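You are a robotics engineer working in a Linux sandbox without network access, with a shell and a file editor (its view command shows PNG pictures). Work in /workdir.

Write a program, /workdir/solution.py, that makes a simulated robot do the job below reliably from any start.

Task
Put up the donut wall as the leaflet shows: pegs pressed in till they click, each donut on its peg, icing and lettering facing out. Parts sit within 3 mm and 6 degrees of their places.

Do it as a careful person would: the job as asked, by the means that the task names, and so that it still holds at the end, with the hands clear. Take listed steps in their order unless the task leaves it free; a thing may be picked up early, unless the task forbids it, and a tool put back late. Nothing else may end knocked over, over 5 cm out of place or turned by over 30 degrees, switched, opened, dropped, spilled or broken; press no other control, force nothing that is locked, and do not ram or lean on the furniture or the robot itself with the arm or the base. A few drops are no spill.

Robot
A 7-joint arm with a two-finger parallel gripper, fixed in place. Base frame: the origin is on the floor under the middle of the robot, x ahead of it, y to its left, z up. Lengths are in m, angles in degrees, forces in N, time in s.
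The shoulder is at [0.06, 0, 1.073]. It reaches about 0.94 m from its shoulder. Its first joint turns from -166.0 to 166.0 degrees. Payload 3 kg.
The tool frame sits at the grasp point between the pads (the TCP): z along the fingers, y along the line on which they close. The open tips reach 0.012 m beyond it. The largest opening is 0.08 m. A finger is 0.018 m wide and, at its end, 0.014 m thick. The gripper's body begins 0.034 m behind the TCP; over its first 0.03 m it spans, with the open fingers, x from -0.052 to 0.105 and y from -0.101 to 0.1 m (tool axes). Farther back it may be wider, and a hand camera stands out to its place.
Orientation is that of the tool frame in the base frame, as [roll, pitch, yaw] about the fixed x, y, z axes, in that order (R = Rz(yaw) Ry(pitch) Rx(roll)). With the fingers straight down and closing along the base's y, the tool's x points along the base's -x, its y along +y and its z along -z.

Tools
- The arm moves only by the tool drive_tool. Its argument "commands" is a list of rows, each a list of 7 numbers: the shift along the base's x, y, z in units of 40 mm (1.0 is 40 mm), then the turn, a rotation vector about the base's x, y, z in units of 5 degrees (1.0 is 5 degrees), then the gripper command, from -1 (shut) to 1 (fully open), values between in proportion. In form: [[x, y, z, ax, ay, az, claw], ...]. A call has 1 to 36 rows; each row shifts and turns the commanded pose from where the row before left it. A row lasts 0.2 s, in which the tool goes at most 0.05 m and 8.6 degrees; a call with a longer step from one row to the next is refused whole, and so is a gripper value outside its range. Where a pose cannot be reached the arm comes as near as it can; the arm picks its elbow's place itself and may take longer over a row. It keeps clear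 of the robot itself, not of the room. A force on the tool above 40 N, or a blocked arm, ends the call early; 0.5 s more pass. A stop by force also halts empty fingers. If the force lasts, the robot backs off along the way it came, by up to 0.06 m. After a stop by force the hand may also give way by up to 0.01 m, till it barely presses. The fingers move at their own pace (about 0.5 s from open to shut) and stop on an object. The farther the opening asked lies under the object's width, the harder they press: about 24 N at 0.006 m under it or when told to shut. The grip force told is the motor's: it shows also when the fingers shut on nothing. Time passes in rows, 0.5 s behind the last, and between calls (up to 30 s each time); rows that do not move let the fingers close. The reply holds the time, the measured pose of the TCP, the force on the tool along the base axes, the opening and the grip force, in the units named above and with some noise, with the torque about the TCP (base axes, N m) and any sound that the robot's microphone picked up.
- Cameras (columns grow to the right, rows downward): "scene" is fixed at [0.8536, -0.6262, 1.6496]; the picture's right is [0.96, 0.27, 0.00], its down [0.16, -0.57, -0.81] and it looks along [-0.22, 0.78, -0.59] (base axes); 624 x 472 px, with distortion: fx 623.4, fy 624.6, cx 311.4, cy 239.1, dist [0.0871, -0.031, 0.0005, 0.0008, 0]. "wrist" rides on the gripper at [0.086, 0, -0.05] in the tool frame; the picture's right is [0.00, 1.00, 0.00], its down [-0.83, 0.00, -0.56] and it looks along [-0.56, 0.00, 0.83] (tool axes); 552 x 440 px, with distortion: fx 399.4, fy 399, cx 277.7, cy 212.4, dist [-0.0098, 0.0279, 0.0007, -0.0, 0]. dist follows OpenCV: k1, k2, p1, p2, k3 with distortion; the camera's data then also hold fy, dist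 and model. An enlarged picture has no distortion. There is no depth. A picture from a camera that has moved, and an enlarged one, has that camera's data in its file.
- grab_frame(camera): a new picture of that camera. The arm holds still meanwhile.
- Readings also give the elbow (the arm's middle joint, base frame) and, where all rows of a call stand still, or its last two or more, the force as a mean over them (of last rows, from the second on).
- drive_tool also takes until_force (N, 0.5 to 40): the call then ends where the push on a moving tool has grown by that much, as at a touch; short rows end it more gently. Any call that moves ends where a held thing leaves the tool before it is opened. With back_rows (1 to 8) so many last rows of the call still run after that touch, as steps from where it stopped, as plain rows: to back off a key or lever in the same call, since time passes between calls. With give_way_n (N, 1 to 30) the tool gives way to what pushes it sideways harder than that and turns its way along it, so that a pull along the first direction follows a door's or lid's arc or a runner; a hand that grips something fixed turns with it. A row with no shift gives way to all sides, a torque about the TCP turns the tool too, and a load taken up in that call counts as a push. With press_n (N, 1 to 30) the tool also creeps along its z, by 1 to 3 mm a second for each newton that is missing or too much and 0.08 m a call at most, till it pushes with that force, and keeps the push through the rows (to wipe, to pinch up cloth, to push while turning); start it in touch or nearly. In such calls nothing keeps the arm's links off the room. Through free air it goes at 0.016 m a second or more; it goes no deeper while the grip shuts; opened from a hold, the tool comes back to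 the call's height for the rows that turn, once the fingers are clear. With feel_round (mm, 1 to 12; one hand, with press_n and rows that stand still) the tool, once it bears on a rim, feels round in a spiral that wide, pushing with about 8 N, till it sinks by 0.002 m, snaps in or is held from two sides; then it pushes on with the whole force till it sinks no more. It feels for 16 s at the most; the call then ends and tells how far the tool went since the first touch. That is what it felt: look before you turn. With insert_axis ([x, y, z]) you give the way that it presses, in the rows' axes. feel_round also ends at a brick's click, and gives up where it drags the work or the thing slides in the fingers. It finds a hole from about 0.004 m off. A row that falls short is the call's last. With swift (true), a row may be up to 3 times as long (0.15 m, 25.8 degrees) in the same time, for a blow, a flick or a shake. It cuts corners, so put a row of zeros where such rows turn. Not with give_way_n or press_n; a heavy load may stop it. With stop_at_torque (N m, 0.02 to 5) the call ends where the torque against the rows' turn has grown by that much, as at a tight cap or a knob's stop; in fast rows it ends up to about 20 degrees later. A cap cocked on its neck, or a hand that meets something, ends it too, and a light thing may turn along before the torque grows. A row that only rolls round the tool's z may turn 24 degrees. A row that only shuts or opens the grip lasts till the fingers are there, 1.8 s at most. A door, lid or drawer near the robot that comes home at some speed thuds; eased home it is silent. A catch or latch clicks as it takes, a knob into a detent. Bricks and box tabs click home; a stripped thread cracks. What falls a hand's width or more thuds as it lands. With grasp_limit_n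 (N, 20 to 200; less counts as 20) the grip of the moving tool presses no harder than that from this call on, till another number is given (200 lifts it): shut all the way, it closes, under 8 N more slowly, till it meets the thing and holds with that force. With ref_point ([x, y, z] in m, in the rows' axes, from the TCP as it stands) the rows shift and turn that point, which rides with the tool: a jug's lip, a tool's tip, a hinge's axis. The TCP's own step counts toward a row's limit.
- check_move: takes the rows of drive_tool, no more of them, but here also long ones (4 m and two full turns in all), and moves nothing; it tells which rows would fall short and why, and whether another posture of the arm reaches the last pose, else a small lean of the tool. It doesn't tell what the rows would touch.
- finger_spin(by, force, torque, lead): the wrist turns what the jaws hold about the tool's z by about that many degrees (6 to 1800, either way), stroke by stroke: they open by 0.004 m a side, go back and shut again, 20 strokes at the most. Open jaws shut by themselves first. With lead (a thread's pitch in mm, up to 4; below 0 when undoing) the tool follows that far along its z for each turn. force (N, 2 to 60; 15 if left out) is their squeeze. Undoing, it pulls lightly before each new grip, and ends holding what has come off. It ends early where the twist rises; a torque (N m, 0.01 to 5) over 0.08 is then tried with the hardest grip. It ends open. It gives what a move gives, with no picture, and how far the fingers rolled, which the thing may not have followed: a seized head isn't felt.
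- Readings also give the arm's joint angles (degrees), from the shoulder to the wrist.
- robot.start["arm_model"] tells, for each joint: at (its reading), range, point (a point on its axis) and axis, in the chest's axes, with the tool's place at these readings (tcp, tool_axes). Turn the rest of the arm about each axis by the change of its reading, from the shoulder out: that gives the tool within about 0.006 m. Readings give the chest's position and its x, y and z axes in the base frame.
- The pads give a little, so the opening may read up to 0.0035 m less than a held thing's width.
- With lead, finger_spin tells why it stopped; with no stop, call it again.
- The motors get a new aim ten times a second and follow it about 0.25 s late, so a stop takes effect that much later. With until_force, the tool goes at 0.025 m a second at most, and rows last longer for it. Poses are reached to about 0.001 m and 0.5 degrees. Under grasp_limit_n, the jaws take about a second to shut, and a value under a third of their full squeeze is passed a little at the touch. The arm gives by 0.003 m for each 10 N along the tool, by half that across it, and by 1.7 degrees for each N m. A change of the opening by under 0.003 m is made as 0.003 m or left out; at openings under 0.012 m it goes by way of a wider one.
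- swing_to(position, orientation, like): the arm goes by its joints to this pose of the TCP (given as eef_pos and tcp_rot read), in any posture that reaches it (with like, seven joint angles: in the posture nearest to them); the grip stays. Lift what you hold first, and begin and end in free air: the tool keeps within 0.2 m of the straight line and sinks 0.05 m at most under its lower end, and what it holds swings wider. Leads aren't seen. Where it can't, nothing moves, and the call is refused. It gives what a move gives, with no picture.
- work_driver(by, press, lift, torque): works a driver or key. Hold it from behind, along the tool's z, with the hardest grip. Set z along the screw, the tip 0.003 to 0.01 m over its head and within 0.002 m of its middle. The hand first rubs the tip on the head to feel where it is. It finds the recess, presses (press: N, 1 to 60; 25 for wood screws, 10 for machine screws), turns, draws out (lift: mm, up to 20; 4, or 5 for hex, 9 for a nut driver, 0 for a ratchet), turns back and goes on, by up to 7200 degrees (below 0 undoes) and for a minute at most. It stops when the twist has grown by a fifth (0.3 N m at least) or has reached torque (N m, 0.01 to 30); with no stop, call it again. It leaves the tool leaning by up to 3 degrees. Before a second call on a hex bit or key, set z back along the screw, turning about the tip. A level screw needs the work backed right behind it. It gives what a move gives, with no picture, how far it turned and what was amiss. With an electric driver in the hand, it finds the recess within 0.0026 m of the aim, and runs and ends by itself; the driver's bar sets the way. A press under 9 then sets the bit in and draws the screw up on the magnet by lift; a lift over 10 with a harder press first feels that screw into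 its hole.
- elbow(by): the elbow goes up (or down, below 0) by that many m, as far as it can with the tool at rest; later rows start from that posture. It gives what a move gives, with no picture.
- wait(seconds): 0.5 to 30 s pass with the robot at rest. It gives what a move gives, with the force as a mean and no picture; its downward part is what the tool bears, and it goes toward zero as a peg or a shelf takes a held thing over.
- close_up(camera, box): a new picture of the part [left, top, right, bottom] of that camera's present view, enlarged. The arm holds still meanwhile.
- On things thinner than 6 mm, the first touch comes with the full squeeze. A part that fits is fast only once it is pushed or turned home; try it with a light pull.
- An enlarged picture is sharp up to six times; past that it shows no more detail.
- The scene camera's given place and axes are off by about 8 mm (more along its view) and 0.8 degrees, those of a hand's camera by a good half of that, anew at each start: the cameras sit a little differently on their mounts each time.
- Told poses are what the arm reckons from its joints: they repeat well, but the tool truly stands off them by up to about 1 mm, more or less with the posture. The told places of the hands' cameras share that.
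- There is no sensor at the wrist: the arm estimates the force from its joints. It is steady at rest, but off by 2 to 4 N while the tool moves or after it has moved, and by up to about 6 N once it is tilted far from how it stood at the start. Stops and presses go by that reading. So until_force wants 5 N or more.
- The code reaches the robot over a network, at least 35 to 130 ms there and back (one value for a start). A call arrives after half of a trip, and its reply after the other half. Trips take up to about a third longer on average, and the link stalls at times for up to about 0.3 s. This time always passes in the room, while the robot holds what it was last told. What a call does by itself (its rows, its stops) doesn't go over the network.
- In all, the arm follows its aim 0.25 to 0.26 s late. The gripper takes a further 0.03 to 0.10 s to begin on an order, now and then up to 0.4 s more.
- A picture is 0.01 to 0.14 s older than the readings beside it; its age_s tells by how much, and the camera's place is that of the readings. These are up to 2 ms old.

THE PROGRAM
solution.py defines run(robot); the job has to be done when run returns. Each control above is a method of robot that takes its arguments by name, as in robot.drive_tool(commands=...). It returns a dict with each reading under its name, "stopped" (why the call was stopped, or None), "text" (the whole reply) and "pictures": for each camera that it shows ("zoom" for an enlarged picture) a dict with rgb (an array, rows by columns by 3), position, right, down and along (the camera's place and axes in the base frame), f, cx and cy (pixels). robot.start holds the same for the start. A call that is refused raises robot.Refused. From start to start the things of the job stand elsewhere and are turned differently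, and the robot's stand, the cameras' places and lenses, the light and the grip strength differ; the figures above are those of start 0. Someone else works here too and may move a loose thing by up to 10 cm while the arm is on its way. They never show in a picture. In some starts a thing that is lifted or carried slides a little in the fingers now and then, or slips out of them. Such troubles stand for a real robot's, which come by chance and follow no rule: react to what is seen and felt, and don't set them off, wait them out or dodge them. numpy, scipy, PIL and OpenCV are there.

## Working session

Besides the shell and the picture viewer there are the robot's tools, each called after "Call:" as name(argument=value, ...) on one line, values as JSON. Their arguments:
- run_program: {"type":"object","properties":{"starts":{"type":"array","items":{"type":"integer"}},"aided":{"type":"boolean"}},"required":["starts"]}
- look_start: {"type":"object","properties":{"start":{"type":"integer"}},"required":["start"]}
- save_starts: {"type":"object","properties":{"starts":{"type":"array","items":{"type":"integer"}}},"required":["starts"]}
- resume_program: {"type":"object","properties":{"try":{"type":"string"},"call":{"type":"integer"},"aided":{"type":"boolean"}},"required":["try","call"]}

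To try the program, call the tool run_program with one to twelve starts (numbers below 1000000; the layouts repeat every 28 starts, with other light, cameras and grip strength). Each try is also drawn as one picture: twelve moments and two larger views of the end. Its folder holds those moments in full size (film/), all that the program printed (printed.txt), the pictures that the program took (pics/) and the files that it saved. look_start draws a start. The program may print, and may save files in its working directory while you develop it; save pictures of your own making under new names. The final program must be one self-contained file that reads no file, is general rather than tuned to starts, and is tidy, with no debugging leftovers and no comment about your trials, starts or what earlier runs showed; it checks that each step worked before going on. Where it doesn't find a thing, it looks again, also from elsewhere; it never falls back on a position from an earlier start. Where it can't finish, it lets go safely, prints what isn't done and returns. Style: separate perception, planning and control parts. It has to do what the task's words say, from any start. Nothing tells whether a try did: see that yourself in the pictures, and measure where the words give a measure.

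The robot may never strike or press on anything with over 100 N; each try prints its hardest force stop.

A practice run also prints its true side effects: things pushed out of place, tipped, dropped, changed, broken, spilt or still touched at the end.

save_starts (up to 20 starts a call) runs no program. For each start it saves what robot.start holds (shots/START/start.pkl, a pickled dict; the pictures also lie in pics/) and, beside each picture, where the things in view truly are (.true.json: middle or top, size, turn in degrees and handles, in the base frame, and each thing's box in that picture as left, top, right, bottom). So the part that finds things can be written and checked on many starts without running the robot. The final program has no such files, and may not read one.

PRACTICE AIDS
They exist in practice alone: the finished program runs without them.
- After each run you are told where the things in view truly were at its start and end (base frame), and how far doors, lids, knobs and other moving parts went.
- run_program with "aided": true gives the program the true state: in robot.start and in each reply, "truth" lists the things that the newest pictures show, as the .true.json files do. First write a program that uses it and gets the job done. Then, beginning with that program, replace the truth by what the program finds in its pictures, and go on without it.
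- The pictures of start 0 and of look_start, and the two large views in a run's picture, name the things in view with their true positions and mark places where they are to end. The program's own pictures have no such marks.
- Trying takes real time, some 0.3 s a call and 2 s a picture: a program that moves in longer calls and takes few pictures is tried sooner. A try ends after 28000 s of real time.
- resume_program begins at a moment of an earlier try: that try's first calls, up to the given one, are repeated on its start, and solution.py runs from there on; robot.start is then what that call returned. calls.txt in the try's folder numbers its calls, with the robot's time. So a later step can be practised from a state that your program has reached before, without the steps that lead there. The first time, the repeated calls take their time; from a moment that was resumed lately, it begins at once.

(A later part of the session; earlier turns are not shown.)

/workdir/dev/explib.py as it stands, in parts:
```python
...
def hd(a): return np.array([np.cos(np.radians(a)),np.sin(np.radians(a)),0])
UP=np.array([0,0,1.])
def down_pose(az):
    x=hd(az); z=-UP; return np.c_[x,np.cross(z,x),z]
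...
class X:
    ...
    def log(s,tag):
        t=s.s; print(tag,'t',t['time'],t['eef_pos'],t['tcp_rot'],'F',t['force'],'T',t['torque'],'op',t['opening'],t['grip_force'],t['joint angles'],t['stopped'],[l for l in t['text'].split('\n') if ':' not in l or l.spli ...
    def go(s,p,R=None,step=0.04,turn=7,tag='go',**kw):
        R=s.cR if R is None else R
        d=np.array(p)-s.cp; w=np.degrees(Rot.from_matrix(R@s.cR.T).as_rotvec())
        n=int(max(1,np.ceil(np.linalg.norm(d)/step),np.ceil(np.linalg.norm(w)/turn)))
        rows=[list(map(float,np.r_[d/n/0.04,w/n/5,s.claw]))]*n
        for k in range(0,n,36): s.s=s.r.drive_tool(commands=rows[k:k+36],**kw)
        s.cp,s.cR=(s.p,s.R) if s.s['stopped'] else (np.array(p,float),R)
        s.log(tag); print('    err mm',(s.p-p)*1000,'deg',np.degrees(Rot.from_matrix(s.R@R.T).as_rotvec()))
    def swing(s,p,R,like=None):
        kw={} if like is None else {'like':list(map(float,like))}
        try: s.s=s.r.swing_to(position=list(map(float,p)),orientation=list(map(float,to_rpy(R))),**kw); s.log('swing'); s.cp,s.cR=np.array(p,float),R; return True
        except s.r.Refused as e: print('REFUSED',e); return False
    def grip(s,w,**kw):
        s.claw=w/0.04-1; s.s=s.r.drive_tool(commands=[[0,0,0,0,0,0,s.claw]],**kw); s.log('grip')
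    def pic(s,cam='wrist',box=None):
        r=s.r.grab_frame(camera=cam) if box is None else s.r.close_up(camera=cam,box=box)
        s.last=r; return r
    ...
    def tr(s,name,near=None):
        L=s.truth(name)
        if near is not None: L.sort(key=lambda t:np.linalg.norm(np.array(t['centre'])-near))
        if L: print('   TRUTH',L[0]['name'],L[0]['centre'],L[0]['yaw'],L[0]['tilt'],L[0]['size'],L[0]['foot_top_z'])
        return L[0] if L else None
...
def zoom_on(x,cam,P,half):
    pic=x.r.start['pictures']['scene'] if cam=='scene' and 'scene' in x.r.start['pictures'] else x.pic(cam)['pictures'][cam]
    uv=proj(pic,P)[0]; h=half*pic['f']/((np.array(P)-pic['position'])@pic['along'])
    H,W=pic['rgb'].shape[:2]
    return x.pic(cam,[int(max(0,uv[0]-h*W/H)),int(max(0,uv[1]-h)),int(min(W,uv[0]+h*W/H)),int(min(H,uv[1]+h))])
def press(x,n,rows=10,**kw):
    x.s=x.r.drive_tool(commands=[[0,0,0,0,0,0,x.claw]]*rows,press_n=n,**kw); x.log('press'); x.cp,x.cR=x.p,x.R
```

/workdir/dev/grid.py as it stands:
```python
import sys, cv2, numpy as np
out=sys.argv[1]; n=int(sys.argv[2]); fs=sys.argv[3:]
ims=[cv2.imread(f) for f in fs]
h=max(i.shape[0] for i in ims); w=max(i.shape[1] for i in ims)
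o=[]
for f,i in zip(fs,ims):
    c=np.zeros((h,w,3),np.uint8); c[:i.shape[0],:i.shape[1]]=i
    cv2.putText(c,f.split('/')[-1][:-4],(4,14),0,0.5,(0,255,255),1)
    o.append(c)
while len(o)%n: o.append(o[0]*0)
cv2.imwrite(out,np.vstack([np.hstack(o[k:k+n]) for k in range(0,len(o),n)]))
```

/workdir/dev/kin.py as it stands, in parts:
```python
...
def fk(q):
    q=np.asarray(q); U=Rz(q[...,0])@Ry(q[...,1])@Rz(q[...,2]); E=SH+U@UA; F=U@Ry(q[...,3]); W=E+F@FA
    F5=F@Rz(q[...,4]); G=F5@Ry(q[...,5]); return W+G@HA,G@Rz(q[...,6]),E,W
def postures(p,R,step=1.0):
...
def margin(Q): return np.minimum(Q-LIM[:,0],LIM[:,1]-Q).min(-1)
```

```bash
cd /workdir; python3 - <<'E'
s=open('dev/explib.py').read()
s+='''
def sync(x):
    x.go(x.cp+[0,0,0.001]); x.cp,x.cR=x.p,x.R
def best(p,R,near=None,f=None):
    Q=postures(p,R); P,_,E,W=fk(Q); sc=np.minimum(margin(Q),0.5)-10*(W[:,2]<p[2])-10*(E[:,2]<1.0)
    if near is not None: sc-=0.05*np.linalg.norm(Q-near,axis=1)
    if f is not None: sc-=10*~f(Q)
    return Q[np.argmax(sc)]
def swq(x,q):
    p,R,_,_=fk(q); print('swing to',np.degrees(q).round(1)); ok=x.swing(p,R,np.degrees(q)); print('    err mm',(x.p-p)*1000); return ok
'''
open('dev/explib.py','w').write(s)
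E
cat > dev/e5.py <<'E'
def run(robot):
    x=X(robot); f=hd(45); l=hd(135); s=0.575*f-0.115*l-0.004*f
    g=np.array([0.306,0.417,0.790]); Rg=down_pose(229)
    x.go(np.array([0.35,0.35,1.1])); x.go(np.array([0.306,0.417,1.05]),Rg); x.go(g+[0,0,0.08],Rg); x.pic(); t=x.tr('donut peg',g); g[:2]=t['centre'][:2]
    x.grip(0.03); x.go(g+0.002*Rg[:,0],Rg); x.pic(); x.grip(0); x.go(g+[0,0,0.02]+0.002*Rg[:,0],Rg,step=0.005); x.pic(); x.tr('donut peg',x.p)
    x.go(g+[0,0,0.25],Rg)
    Rh=np.c_[UP,np.cross(f,UP),f]; h=s-0.006*f+[0,0,0.906]
    q=best(h-0.11*f,Rh,x.q); q0=x.q
    for a in np.linspace(0,1,11): print(a,fk(q0+(q-q0)*a)[0],fk(q0+(q-q0)*a)[1][:,2])
    if not swq(x,q):
        for a in (0.33,0.66,1): swq(x,q0+(q-q0)*a)
    x.pic(); x.pic('scene'); x.tr('donut peg',x.p); x.tr('peg board')
    x.go(h-0.06*f,Rh); x.pic(); x.tr('donut peg',x.p); x.pic('wrist',[184,160,368,307])
    x.go(h-0.047*f,Rh); x.pic(); t=x.tr('donut peg',x.p); x.pic('wrist',[184,180,368,327])
    x.go(h-0.03*f,Rh,step=0.002,until_force=8); x.pic(); x.tr('donut peg',x.p)
    press(x,25,feel_round=4);  x.pic(); x.tr('donut peg',x.p); x.tr('peg board'); x.tr('foot')
    x.grip(0.03); x.go(x.p-0.06*f); x.pic(); x.tr('donut peg',x.p); x.tr('peg board'); x.tr('foot'); x.pic('scene')
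E
cat dev/kin.py dev/explib.py dev/e5.py > solution.py
```

```text
(no output)
```

Call:
resume_program(try="008_start16", call=69, aided=true)

```text
start 16: the program ran to its end; ended at 119 s after 31 calls; force stops 0; side effects: none; picture: runs/009_start16/film.png
truly, at the start (base frame, m): peg board middle [0.206, 0.624, 0.856], turned 43.0 degrees; donut sign middle [0.301, 0.288, 0.761], turned -57.0 degrees; pink ring donut middle [0.701, 0.143, 0.756], turned -38.0 degrees; brown ring donut middle [0.534, 0.085, 0.757], turned 17.0 degrees; white ring donut middle [0.381, 0.155, 0.75], turned 29.0 degrees; white ring donut middle [0.752, 0.061, 0.755], turned 15.0 degrees; pink ring donut middle [0.609, -0.114, 0.755], turned 158.0 degrees; brown ring donut middle [0.453, 0.012, 0.755], turned -71.0 degrees; donut peg middle [0.27, 0.448, 0.773], turned -41.0 degrees; donut peg middle [0.301, 0.485, 0.773], turned -41.0 degrees; donut peg middle [0.333, 0.521, 0.773], turned -41.0 degrees; donut peg middle [0.306, 0.417, 0.773], turned -41.0 degrees; donut peg middle [0.338, 0.453, 0.773], turned -41.0 degrees; donut peg middle [0.369, 0.49, 0.773], turned -41.0 degrees; slate platter middle [0.605, 0.042, 0.743], turned -39.0 degrees; marble foot middle [0.488, 0.325, 0.756], turned -45.0 degrees
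truly, at the end (base frame, m): peg board middle [0.485, 0.322, 0.856], turned -45.0 degrees; donut sign middle [0.485, 0.322, 0.969], turned -45.0 degrees; pink ring donut middle [0.701, 0.143, 0.756], turned -38.0 degrees; brown ring donut middle [0.534, 0.085, 0.757], turned 17.0 degrees; white ring donut middle [0.382, 0.156, 0.75], turned 29.0 degrees; white ring donut middle [0.752, 0.061, 0.755], turned 15.0 degrees; pink ring donut middle [0.609, -0.114, 0.755], turned 158.0 degrees; brown ring donut middle [0.453, 0.012, 0.755], turned -71.0 degrees; donut peg middle [0.469, 0.306, 0.906], turned 135.0 degrees; donut peg middle [0.369, 0.49, 0.773], turned -41.0 degrees; marble foot middle [0.488, 0.325, 0.756], turned -45.0 degrees; peg holder middle [0.319, 0.469, 0.748], turned -41.0 degrees; slate platter middle [0.605, 0.042, 0.743], turned -39.0 degrees; donut wall leaflet middle [0.788, 0.292, 0.873], turned -47.0 degrees
 [ 0.4938 -0.8716  0.3   ] deg [-0.0951 -0.0309 -0.    ]
   TRUTH donut peg [0.45, 0.287, 0.905] 135.0 90 [0.012, 0.012, 0.051] [0.899, 0.911]
go t 103.4 [0.4476, 0.2837, 0.9059] [125.9, -89.9, 99.1] F [2.6, 1.1, -0.9] T [0.32, -0.28, 0.07] op 0.012 42.4 [111.9, -80.5, -112.9, 152.7, 143.0, 43.7, -62.4] None [] []
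    err mm [ 0.0014 -1.264  -0.1   ] deg [-0.0987 -0.0158 -0.    ]
   TRUTH donut peg [0.459, 0.296, 0.905] 135.0 90 [0.012, 0.012, 0.051] [0.899, 0.911]
go t 106.0 [0.455, 0.2918, 0.9069] [105.0, -89.9, 120.1] F [0.7, 0.2, 0.1] T [0.4, -0.13, -0.06] op 0.012 43.1 [113.9, -80.6, -112.4, 151.1, 144.0, 44.1, -62.5] stopped in row 9: the force on the tool changed by as much as was asked; the commanded pose now lies on the row's line, as far along as the tool got ["stopped in row 9: the force on the tool changed by as much as was asked; the commanded pose now lies on the row's line, as far along as the tool got"] []
    err mm [-4.6194 -5.1848  0.9   ] deg [-0.0866 -0.0501  0.1   ]
   TRUTH donut peg [0.467, 0.304, 0.906] 135.0 90 [0.012, 0.012, 0.051] [0.899, 0.912]
press t 114.7 [0.4805, 0.3167, 0.9221] [-177.3, -81.0, 42.4] F [-7.3, -8.7, -4.0] T [0.28, 0.08, -0.13] op 0.012 43.4 [120.6, -73.7, -105.9, 146.2, 163.6, 40.7, -65.7] stopped in row 10: it sank and bears again, or is held from two sides; the commanded pose is now the measured one ['the tool went since the first touch: [0.0252, 0.0244, 0.0152]', 'heard: snap', 'stopped in row 10: it sank and bears again, or is held from two sides; the commanded pose is now the measured one'] []
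   TRUTH donut peg [0.492, 0.328, 0.918] 135.0 81 [0.012, 0.012, 0.051] [0.908, 0.928]
   TRUTH peg board [0.501, 0.337, 0.865] -45.0 79 [0.26, 0.216, 0.012] [0.758, 0.973]
   TRUTH marble foot [0.49, 0.328, 0.766] -45.0 9 [0.29, 0.14, 0.032] [0.74, 0.793]
grip t 116.4 [0.4779, 0.3133, 0.9211] [-178.8, -81.0, 43.8] F [-7.4, -8.4, -2.2] T [0.43, -0.06, -0.08] op 0.0295 0.0 [119.9, -73.5, -106.0, 146.8, 163.2, 40.8, -65.7] None [] []
go t 118.2 [0.439, 0.2758, 0.9212] [-176.2, -81.4, 41.3] F [2.1, 0.7, -0.5] T [0.36, -0.12, 0.05] op 0.03 0.0 [109.9, -72.9, -106.3, 155.5, 158.9, 40.1, -64.9] None [] []
    err mm [3.5264 4.9264 0.1   ] deg [ 0.3922 -0.1857 -0.0129]
   TRUTH donut peg [0.469, 0.306, 0.906] 135.0 90 [0.012, 0.012, 0.051] [0.9, 0.912]
   TRUTH peg board [0.485, 0.322, 0.856] -45.0 90 [0.26, 0.216, 0.012] [0.748, 0.964]
   TRUTH marble foot [0.488, 0.325, 0.756] -45.0 0 [0.29, 0.14, 0.032] [0.74, 0.772]
```

```bash
cd /workdir; cut -c1-260 runs/009_start16/printed.txt | head -44; python3 dev/grid.py dev/g.png 4 $(ls runs/009_start16/pics/*.png | tail -n 12 )
```

```text
go t 81.8 [0.3502, 0.3498, 1.099] [-180.0, 1.1, 134.8] F [-0.3, -0.2, 0.2] T [0.07, 0.06, 0.12] op 0.0 33.7 [49.8, -17.3, 0.8, 133.1, -0.9, 64.2, 96.2] None [] []
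    err mm [ 0.2 -0.2 -1. ] deg [-0.0008 -0.4242 -0.195 ]
go t 85.2 [0.3066, 0.4169, 1.0487] [179.8, 0.1, -131.0] F [-0.8, 0.2, 1.2] T [0.08, -0.09, 0.1] op 0.0 33.2 [60.6, -9.4, -1.2, 132.8, 0.0, 56.4, 10.4] None [] []
    err mm [ 0.6 -0.1 -1.3] deg [0.2067 0.0853 0.0002]
go t 86.8 [0.3072, 0.417, 0.8686] [179.8, 0.1, -131.2] F [-0.1, 0.1, 1.3] T [0.03, 0.13, 0.17] op 0.0 33.6 [64.7, 10.1, -5.2, 140.6, 2.3, 29.2, 8.8] None [] []
    err mm [ 1.2  0.  -1.4] deg [ 0.2068  0.085  -0.1998]
   TRUTH donut peg [0.306, 0.417, 0.773] -41.0 0 [0.012, 0.012, 0.051] [0.747, 0.798]
grip t 88.0 [0.3071, 0.417, 0.8688] [179.8, 0.1, -131.2] F [0.1, 0.1, 1.2] T [0.02, 0.12, 0.17] op 0.03 0.1 [64.7, 10.0, -5.2, 140.7, 2.2, 29.1, 8.9] None [] []
go t 89.2 [0.3057, 0.4155, 0.7887] [179.8, 0.1, -131.2] F [-0.8, -0.4, 0.4] T [0.11, -0.03, -0.03] op 0.03 0.0 [63.1, 22.2, -3.1, 139.6, 4.4, 18.1, 7.3] None [] []
    err mm [ 1.0121  0.0094 -1.3   ] deg [ 0.2068  0.085  -0.1998]
grip t 90.4 [0.3058, 0.4151, 0.7887] [179.8, 0.2, -131.2] F [-0.6, 0.2, 1.0] T [0.03, -0.04, -0.02] op 0.012 43.1 [63.1, 22.2, -3.1, 139.6, 4.3, 18.0, 7.3] None [] []
go t 92.0 [0.3055, 0.4152, 0.8089] [179.8, 0.2, -131.2] F [0.0, -0.3, 0.4] T [0.06, 0.0, 0.01] op 0.012 42.5 [63.3, 18.9, -3.4, 140.3, 3.7, 20.6, 7.8] None [] []
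    err mm [ 0.8121 -0.2906 -1.1   ] deg [ 0.2822  0.0192 -0.1997]
   TRUTH donut peg [0.306, 0.417, 0.793] -41.0 0 [0.012, 0.012, 0.051] [0.767, 0.818]
go t 94.0 [0.3067, 0.4169, 1.0386] [179.8, 0.1, -131.2] F [-0.1, -0.2, 0.3] T [-0.03, 0.11, 0.12] op 0.012 43.3 [62.0, -8.7, -2.6, 133.7, -0.2, 54.9, 10.8] None [] []
    err mm [ 0.7 -0.1 -1.4] deg [ 0.2068  0.085  -0.1998]
0.0 [0.3063 0.4166 1.0382] [-0.0026  0.0034 -1.    ]
0.1 [0.3346 0.3921 1.0845] [-0.1223  0.2535 -0.9596]
0.2 [0.3634 0.3631 1.1283] [-0.1915  0.5295 -0.8264]
0.30000000000000004 [0.3941 0.3273 1.1639] [-0.1982  0.7744 -0.6009]
0.4 [0.4265 0.2856 1.1841] [-0.1365  0.9394 -0.3144]
0.5 [0.4582 0.2423 1.1824] [-0.0089  0.9997 -0.0228]
0.6000000000000001 [0.4844 0.2051 1.1553] [0.1709 0.9627 0.21  ]
0.7000000000000001 [0.4984 0.1823 1.1045] [0.3751 0.8655 0.3321]
0.8 [0.4931 0.1804 1.0374] [0.5631 0.7614 0.3214]
0.9 [0.4622 0.2013 0.9664] [0.6876 0.6997 0.194 ]
1.0 [0.4031 0.2404 0.906 ] [ 0.7071  0.7071 -0.    ]
swing to [  96.5  -85.2 -117.1  160.5  136.7   36.   -67. ]
solution.py:146: UserWarning: Gimbal lock detected. Setting third angle to zero since it is not possible to uniquely determine all angles.
  p,R,_,_=fk(q); print('swing to',np.degrees(q).round(1)); ok=x.swing(p,R,np.degrees(q)); print('    err mm',(x.p-p)*1000); return ok
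REFUSED it found no way there; nothing moved
    err mm [-96.3509 176.4837 132.6   ]
swing to [ 73.4 -34.  -40.4 142.6  45.   48.7 -14.9]
swing t 96.0 [0.4041, 0.3151, 1.172] [121.6, 8.3, -162.3] F [1.3, 0.7, 0.0] T [0.24, 0.22, 0.27] op 0.012 43.0 [71.6, -33.0, -39.0, 142.3, 46.3, 49.6, -15.7] None [] []
    err mm [ 0.3783 -0.2192  0.0591]
swing to [ 84.8 -59.2 -78.2 151.4  90.2  42.4 -40.5]
swing t 98.1 [0.495, 0.189, 1.1275] [71.1, -23.8, 169.9] F [2.8, 1.9, -1.4] T [0.54, -0.13, 0.28] op 0.012 43.1 [84.3, -57.0, -77.9, 151.4, 91.3, 44.2, -40.5] None [] []
    err mm [ 0.2648 -0.1543  0.1818]
swing to [  96.5  -85.2 -117.1  160.5  136.7   36.   -67. ]
swing t 100.3 [0.4023, 0.2407, 0.9057] [141.0, -89.9, 84.0] F [1.0, 2.0, -1.6] T [0.43, -0.33, -0.15] op 0.012 43.6 [98.3, -81.3, -116.2, 161.2, 136.3, 38.8, -63.4] None [] []
    err mm [-0.7509  0.2837 -0.3   ]
   TRUTH donut peg [0.414, 0.252, 0.905] 135.0 90 [0.012, 0.012, 0.051] [0.898, 0.911]
   TRUTH peg board [0.486, 0.322, 0.856] -45.0 90 [0.26, 0.216, 0.012] [0.748, 0.964]
go t 102.3 [0.4389, 0.2749, 0.9063] [117.0, -89.9, 108.0] F [0.8, 2.0, -1.2] T [0.3, -0.24, -0.19] op 0.012 43.0 [109.5, -80.2, -113.4, 154.5, 141.8, 43.3, -62.2] None [] []
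```

View /workdir/dev/g.png

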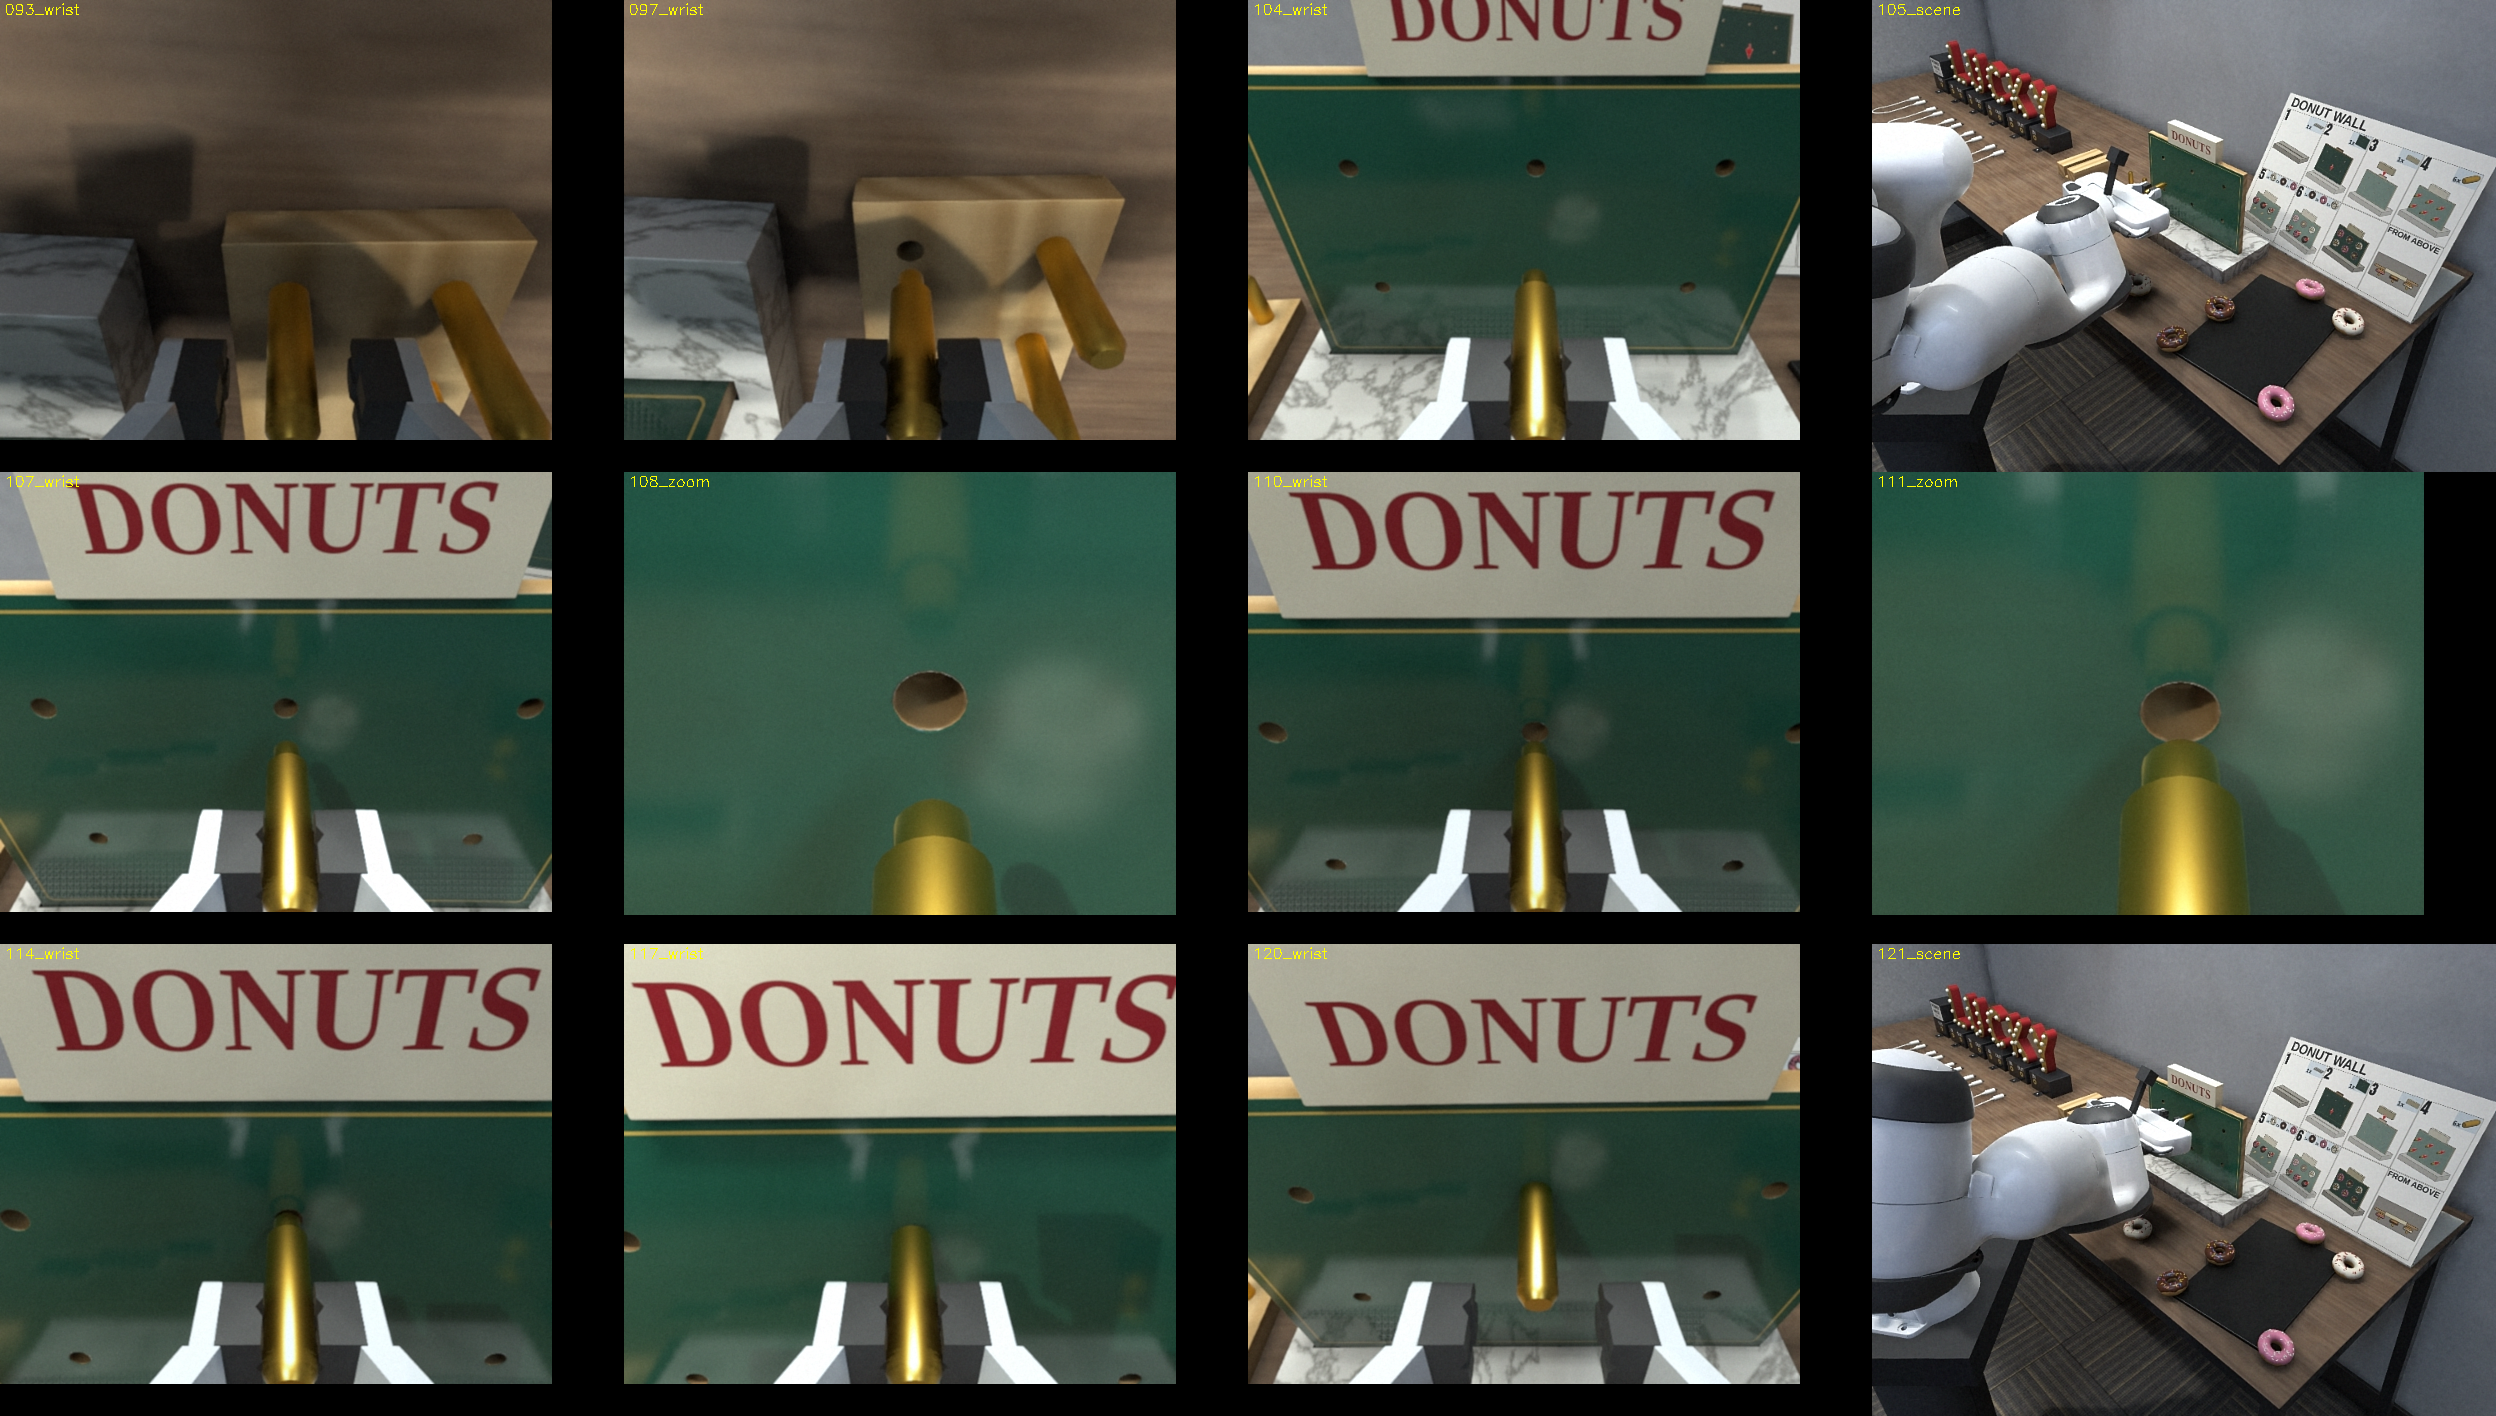

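```bash
cd /workdir; tail -16 runs/009_start16/calls.txt; sed -i 's/^def to_rpy(R): .*/def to_rpy(R):\n    import warnings\n    with warnings.catch_warnings():\n        warnings.simplefilter("ignore"); return Rot.from_matrix(R).as_euler("xyz",degrees=True)/' dev/kin.py
cat > dev/e6.py <<'E'
def run(robot):
    x=X(robot); f=hd(45); l=hd(135); s=0.575*f-0.115*l-0.004*f
    x.claw=-1
    Rh=np.c_[UP,np.cross(f,UP),f]; h=s-0.006*f+[0,0,0.906]
    x.cp=h-0.047*f; x.cR=Rh
    for k in range(30):
        d=0.047-0.004-0.0007*k
        x.go(h-d*f,Rh); print('   #### cmd %.1f meas %.1f F %.1f'%(-d*1000,(x.p-h)@f*1000,np.array(x.s['force'])@f),x.s.get('heard'))
        if 'snap' in x.s['text']: break
    x.s=robot.wait(seconds=0.5); x.log('w')
    x.pic(); x.tr('donut peg',x.p); x.tr('peg board')
    x.go(x.cp-0.003*f)
    x.grip(0.03); x.go(x.cp-0.08*f); x.pic(); x.tr('donut peg',x.p); x.tr('peg board')
    # donut
    d=np.array([0.534,0.085,0.7605]); Rd=down_pose(150); qh=x.q
    q=best(d+[0,0,0.25],Rd,x.q); q0=x.q
    for a in (0.33,0.66,1): swq(x,q0+(q-q0)*a)
    x.grip(0.07)
    for k in range(2):
        x.go(d+[0,0,0.07],Rd); x.pic(); d[:2]=x.tr('brown',d)['centre'][:2]
    x.go(d,Rd); x.grip(0.05); x.pic(); x.tr('brown',d)
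    x.go(d+[0,0,0.25],Rd); x.pic(); x.tr('brown',x.p)
    q=best(h-0.11*f,Rh,qh); q0=x.q
    for a in (0.33,0.66,1): swq(x,q0+(q-q0)*a)
    x.pic(); x.tr('brown',x.p)
    x.go(h-0.07*f,Rh); x.pic(); x.tr('brown',x.p)
    x.go(h-0.02*f-0.001*UP,Rh,step=0.005); x.pic(); x.tr('brown',x.p)
    x.grip(0.064); x.pic(); x.tr('brown',x.p)
    x.go(h-0.11*f,Rh,step=0.01); x.pic(); x.tr('brown',x.p); x.s=robot.wait(seconds=10); x.pic(); x.tr('brown',x.p)
    zoom_on(x,'scene',h-0.02*f,0.05)
E
cat dev/kin.py dev/explib.py dev/e6.py > solution.py
```

```text
84 100.4 s grab_frame
85 100.5 s grab_frame
86 102.3 s drive_tool
87 102.4 s grab_frame
88 102.6 s close_up
89 103.4 s drive_tool
90 103.5 s grab_frame
91 103.6 s close_up
92 106.0 s drive_tool
93 106.3 s grab_frame
94 114.7 s drive_tool
95 114.8 s grab_frame
96 116.4 s drive_tool
97 118.2 s drive_tool
98 118.3 s grab_frame
99 118.5 s grab_frame
```

```bash
cd /workdir; ls; ls dev runs; cat dev/kin.py; cat dev/explib.py; cat dev/e6.py
```

```text
dev
pics
runs
shots
solution.py
start0
dev:
a.png
b.png
e1.py
e2.py
e3.py
e4.py
e5.py
e6.py
explib.py
g.png
g2.png
grid.py
kin.py
m0.png
m12.png
m18.png
m24.png
m6.png
mont.py
t1.py
t2.py
t3.py
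t4.py
vis.py

runs:
002_start1
004_start16
005_start16
006_start16
007_start16
008_start16
009_start16
import numpy as np
from scipy.spatial.transform import Rotation as Rot
def rpy(a): return Rot.from_euler('xyz',a,degrees=True).as_matrix()
def to_rpy(R):
    import warnings
    with warnings.catch_warnings():
        warnings.simplefilter("ignore"); return Rot.from_matrix(R).as_euler("xyz",degrees=True)
def rv(v): return Rot.from_rotvec(v).as_matrix()
def axrot(k,a):
    K=np.array([[0,-k[2],k[1]],[k[2],0,-k[0]],[-k[1],k[0],0]])
    return np.eye(3)+np.sin(a)*K+(1-np.cos(a))*K@K
class Arm:
    def __init__(s,start):
        m=start['arm_model']; c=np.array(start['chest position']); A=np.array(start['chest axes']).T
        s.at=np.radians(m['at']); s.rng=np.radians(m['range'])
        s.pt=np.array(m['point'])@A.T+c; s.ax=np.array(m['axis'])@A.T; s.ax/=np.linalg.norm(s.ax,axis=1)[:,None]
        s.p0=A@np.array(m['tcp'])+c; s.R0=A@np.array(m['tool_axes']).T
        u,_,v=np.linalg.svd(s.R0); s.R0=u@v
    def chain(s,q):
        R=np.eye(3); t=np.zeros(3); P=[];X=[]
        for i in range(7):
            P.append(R@s.pt[i]+t); X.append(R@s.ax[i])
            r=axrot(s.ax[i],q[i]-s.at[i]); t=t+R@(s.pt[i]-r@s.pt[i]); R=R@r
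        return R@s.p0+t,R@s.R0,np.array(P),np.array(X)
    def ik(s,p,R,q,it=100):
        q=q.copy()
        for _ in range(it):
            pp,RR,P,X=s.chain(q)
            e=np.r_[p-pp,0.3*Rot.from_matrix(R@RR.T).as_rotvec()]
            if np.linalg.norm(e)<1e-5: return q
            J=np.vstack([np.cross(X,pp-P).T,0.3*X.T])
            d=J.T@np.linalg.solve(J@J.T+1e-4*np.eye(6),e)
            d*=min(1,0.3/np.abs(d).max())
            q=np.clip(q+d,s.rng[:,0],s.rng[:,1])
        return None
def _rot(a,i,j):
    a=np.asarray(a,float); M=np.zeros(a.shape+(3,3)); c,s=np.cos(a),np.sin(a)
    M[...,3-i-j,3-i-j]=1; M[...,i,i]=c; M[...,j,j]=c; M[...,j,i]=s; M[...,i,j]=-s
    return M
def Rz(a): return _rot(a,0,1)
def Ry(a): return _rot(a,2,0)
def Rx(a): return _rot(a,1,2)
SH=np.array([0.06,0,1.073]); UA=np.array([0.0825,0,0.316]); FA=np.array([-0.0825,0,0.384]); HA=np.array([-0.088,0,0.207])
LIM=np.radians([[-164.0, 164.0], [-99.0, 99.0], [-164.0, 164.0], [6.0, 174.0], [-164.0, 164.0], [-33.0, 179.0], [-209.0, 119.0]])
def fk(q):
    q=np.asarray(q); U=Rz(q[...,0])@Ry(q[...,1])@Rz(q[...,2]); E=SH+U@UA; F=U@Ry(q[...,3]); W=E+F@FA
    F5=F@Rz(q[...,4]); G=F5@Ry(q[...,5]); return W+G@HA,G@Rz(q[...,6]),E,W
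def postures(p,R,step=1.0):
    q7=np.arange(LIM[6,0],LIM[6,1],np.radians(step)); G=R@Rz(-q7); v=p-G@HA-SH
    a,b=np.linalg.norm(UA),np.linalg.norm(FA); c=((v*v).sum(1)-a*a-b*b)/(2*a*b)
    q4=np.arccos(np.clip(c,-1,1))+np.arctan2(UA[0],UA[2])-np.arctan2(FA[0],FA[2])
    w=Ry(-q4)@UA+FA; g=np.einsum('nji,nj->ni',G,v); s5=-g[:,1]/w[:,0]
    ok=(np.abs(c)<1)&(np.abs(s5)<=1); q7,G,q4,w,g,s5=[t[ok] for t in (q7,G,q4,w,g,s5)]
    out=[]; wrap=lambda x:(x+np.pi)%(2*np.pi)-np.pi
    for q5 in (np.arcsin(s5),wrap(np.pi-np.arcsin(s5))):
        q6=wrap(np.arctan2(w[:,0]*np.cos(q5),w[:,2])-np.arctan2(g[:,0],g[:,2]))
        U=G@Ry(-q6)@Rz(-q5)@Ry(-q4)
        for s in (1,-1):
            out.append(np.c_[np.arctan2(s*U[:,1,2],s*U[:,0,2]),s*np.arccos(np.clip(U[:,2,2],-1,1)),np.arctan2(s*U[:,2,1],-s*U[:,2,0]),q4,q5,q6,q7])
    Q=np.vstack(out); return Q[margin(Q)>0]
def margin(Q): return np.minimum(Q-LIM[:,0],LIM[:,1]-Q).min(-1)
import pickle
np.set_printoptions(precision=4,suppress=True,linewidth=170)
CAM_P=np.array([0.086,0,-0.05]); _a=np.array([-0.5622,0,0.827]); CAM_R=np.c_[[0,1,0],np.cross(_a,[0,1,0]),_a]
def unit(v): v=np.array(v,float); return v/np.linalg.norm(v)
def hd(a): return np.array([np.cos(np.radians(a)),np.sin(np.radians(a)),0])
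UP=np.array([0,0,1.])
def down_pose(az):
    x=hd(az); z=-UP; return np.c_[x,np.cross(z,x),z]
def view(target,az,elev,dist):
    al=hd(az)*np.cos(np.radians(elev))-UP*np.sin(np.radians(elev))
    dn=hd(az)*np.sin(np.radians(elev))+UP*np.cos(np.radians(elev))
    C=np.c_[np.cross(dn,al),dn,al]; R=C@CAM_R.T
    return np.array(target)-dist*al-R@CAM_P,R
class X:
    def __init__(s,robot):
        s.r=robot; s.s=robot.start; s.claw=1.0 if s.s['opening']>0.07 else -1.0
        s.cp,s.cR=s.p,s.R
        s.arm=Arm(robot.start) if 'arm_model' in robot.start else None
    @property
    def p(s): return np.array(s.s['eef_pos'])
    @property
    def R(s): return rpy(s.s['tcp_rot'])
    @property
    def q(s): return np.radians(s.s['joint angles'])
    def log(s,tag):
        t=s.s; print(tag,'t',t['time'],t['eef_pos'],t['tcp_rot'],'F',t['force'],'T',t['torque'],'op',t['opening'],t['grip_force'],t['joint angles'],t['stopped'],[l for l in t['text'].split('\n') if ':' not in l or l.split(':')[0] not in ("joints allow a turn about the tool's z of",'mean force','time','eef_pos','tcp_rot','force','torque','opening','grip_force','joint angles','elbow','chest position','chest axes')],list(t.get('pictures',{})))
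    def go(s,p,R=None,step=0.04,turn=7,tag='go',**kw):
        R=s.cR if R is None else R
        d=np.array(p)-s.cp; w=np.degrees(Rot.from_matrix(R@s.cR.T).as_rotvec())
        n=int(max(1,np.ceil(np.linalg.norm(d)/step),np.ceil(np.linalg.norm(w)/turn)))
        rows=[list(map(float,np.r_[d/n/0.04,w/n/5,s.claw]))]*n
        for k in range(0,n,36): s.s=s.r.drive_tool(commands=rows[k:k+36],**kw)
        s.cp,s.cR=(s.p,s.R) if s.s['stopped'] else (np.array(p,float),R)
        s.log(tag); print('    err mm',(s.p-p)*1000,'deg',np.degrees(Rot.from_matrix(s.R@R.T).as_rotvec()))
    def swing(s,p,R,like=None):
        kw={} if like is None else {'like':list(map(float,like))}
        try: s.s=s.r.swing_to(position=list(map(float,p)),orientation=list(map(float,to_rpy(R))),**kw); s.log('swing'); s.cp,s.cR=np.array(p,float),R; return True
        except s.r.Refused as e: print('REFUSED',e); return False
    def grip(s,w,**kw):
        s.claw=w/0.04-1; s.s=s.r.drive_tool(commands=[[0,0,0,0,0,0,s.claw]],**kw); s.log('grip')
    def pic(s,cam='wrist',box=None):
        r=s.r.grab_frame(camera=cam) if box is None else s.r.close_up(camera=cam,box=box)
        s.last=r; return r
    def truth(s,name):
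        return [t for t in s.last.get('truth',[]) if name in t['name']]
    def tr(s,name,near=None):
        L=s.truth(name)
        if near is not None: L.sort(key=lambda t:np.linalg.norm(np.array(t['centre'])-near))
        if L: print('   TRUTH',L[0]['name'],L[0]['centre'],L[0]['yaw'],L[0]['tilt'],L[0]['size'],L[0]['foot_top_z'])
        return L[0] if L else None
import cv2, json, numpy as np
def load(path):
    j=json.load(open(path[:-4]+'.json')); j={k:(np.array(v) if isinstance(v,list) else v) for k,v in j.items()}
    j['rgb']=cv2.imread(path)[:,:,::-1].copy(); return j
def KD(p): return np.array([[p['f'],0,p['cx']],[0,p.get('fy',p['f']),p['cy']],[0,0,1.]]),np.array(p.get('dist',np.zeros(5)),float)
def RR(p):
    R=np.array([p['right'],p['down'],p['along']]); u,_,v=np.linalg.svd(R); return u@v
def proj(p,X):
    K,D=KD(p); X=(np.reshape(X,(-1,3))-p['position'])@RR(p).T
    return cv2.projectPoints(X,np.zeros(3),np.zeros(3),K,D)[0][:,0]
def ray(p,uv):
    K,D=KD(p); n=cv2.undistortPoints(np.array(uv,float).reshape(-1,1,2),K,D)[:,0]
    return np.c_[n,np.ones(len(n))]@RR(p)
def hit(p,uv,o,n):
    d=ray(p,uv); return p['position']+d*((np.array(o)-p['position'])@n/(d@n))[:,None]
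def rect(p,o,u,v,ur,vr,res):
    a=np.arange(ur[0],ur[1],res); b=np.arange(vr[1],vr[0],-res)
    A,B=np.meshgrid(a,b); X=np.array(o)+A[...,None]*u+B[...,None]*v
    uv=proj(p,X).reshape(A.shape+(2,)).astype(np.float32)
    return cv2.remap(p['rgb'],uv[...,0],uv[...,1],cv2.INTER_CUBIC)
def save(n,im): cv2.imwrite(n,im[:,:,::-1] if im.ndim==3 else im)
def zoom_on(x,cam,P,half):
    pic=x.r.start['pictures']['scene'] if cam=='scene' and 'scene' in x.r.start['pictures'] else x.pic(cam)['pictures'][cam]
    uv=proj(pic,P)[0]; h=half*pic['f']/((np.array(P)-pic['position'])@pic['along'])
    H,W=pic['rgb'].shape[:2]
    return x.pic(cam,[int(max(0,uv[0]-h*W/H)),int(max(0,uv[1]-h)),int(min(W,uv[0]+h*W/H)),int(min(H,uv[1]+h))])
def press(x,n,rows=10,**kw):
    x.s=x.r.drive_tool(commands=[[0,0,0,0,0,0,x.claw]]*rows,press_n=n,**kw); x.log('press'); x.cp,x.cR=x.p,x.R

def sync(x):
    x.go(x.cp+[0,0,0.001]); x.cp,x.cR=x.p,x.R
def best(p,R,near=None,f=None):
    Q=postures(p,R); P,_,E,W=fk(Q); sc=np.minimum(margin(Q),0.5)-10*(W[:,2]<p[2])-10*(E[:,2]<1.0)
    if near is not None: sc-=0.05*np.linalg.norm(Q-near,axis=1)
    if f is not None: sc-=10*~f(Q)
    return Q[np.argmax(sc)]
def swq(x,q):
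    p,R,_,_=fk(q); print('swing to',np.degrees(q).round(1)); ok=x.swing(p,R,np.degrees(q)); print('    err mm',(x.p-p)*1000); return ok
def run(robot):
    x=X(robot); f=hd(45); l=hd(135); s=0.575*f-0.115*l-0.004*f
    x.claw=-1
    Rh=np.c_[UP,np.cross(f,UP),f]; h=s-0.006*f+[0,0,0.906]
    x.cp=h-0.047*f; x.cR=Rh
    for k in range(30):
        d=0.047-0.004-0.0007*k
        x.go(h-d*f,Rh); print('   #### cmd %.1f meas %.1f F %.1f'%(-d*1000,(x.p-h)@f*1000,np.array(x.s['force'])@f),x.s.get('heard'))
        if 'snap' in x.s['text']: break
    x.s=robot.wait(seconds=0.5); x.log('w')
    x.pic(); x.tr('donut peg',x.p); x.tr('peg board')
    x.go(x.cp-0.003*f)
    x.grip(0.03); x.go(x.cp-0.08*f); x.pic(); x.tr('donut peg',x.p); x.tr('peg board')
    # donut
    d=np.array([0.534,0.085,0.7605]); Rd=down_pose(150); qh=x.q
    q=best(d+[0,0,0.25],Rd,x.q); q0=x.q
    for a in (0.33,0.66,1): swq(x,q0+(q-q0)*a)
    x.grip(0.07)
    for k in range(2):
        x.go(d+[0,0,0.07],Rd); x.pic(); d[:2]=x.tr('brown',d)['centre'][:2]
    x.go(d,Rd); x.grip(0.05); x.pic(); x.tr('brown',d)
    x.go(d+[0,0,0.25],Rd); x.pic(); x.tr('brown',x.p)
    q=best(h-0.11*f,Rh,qh); q0=x.q
    for a in (0.33,0.66,1): swq(x,q0+(q-q0)*a)
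    x.pic(); x.tr('brown',x.p)
    x.go(h-0.07*f,Rh); x.pic(); x.tr('brown',x.p)
    x.go(h-0.02*f-0.001*UP,Rh,step=0.005); x.pic(); x.tr('brown',x.p)
    x.grip(0.064); x.pic(); x.tr('brown',x.p)
    x.go(h-0.11*f,Rh,step=0.01); x.pic(); x.tr('brown',x.p); x.s=robot.wait(seconds=10); x.pic(); x.tr('brown',x.p)
    zoom_on(x,'scene',h-0.02*f,0.05)
```

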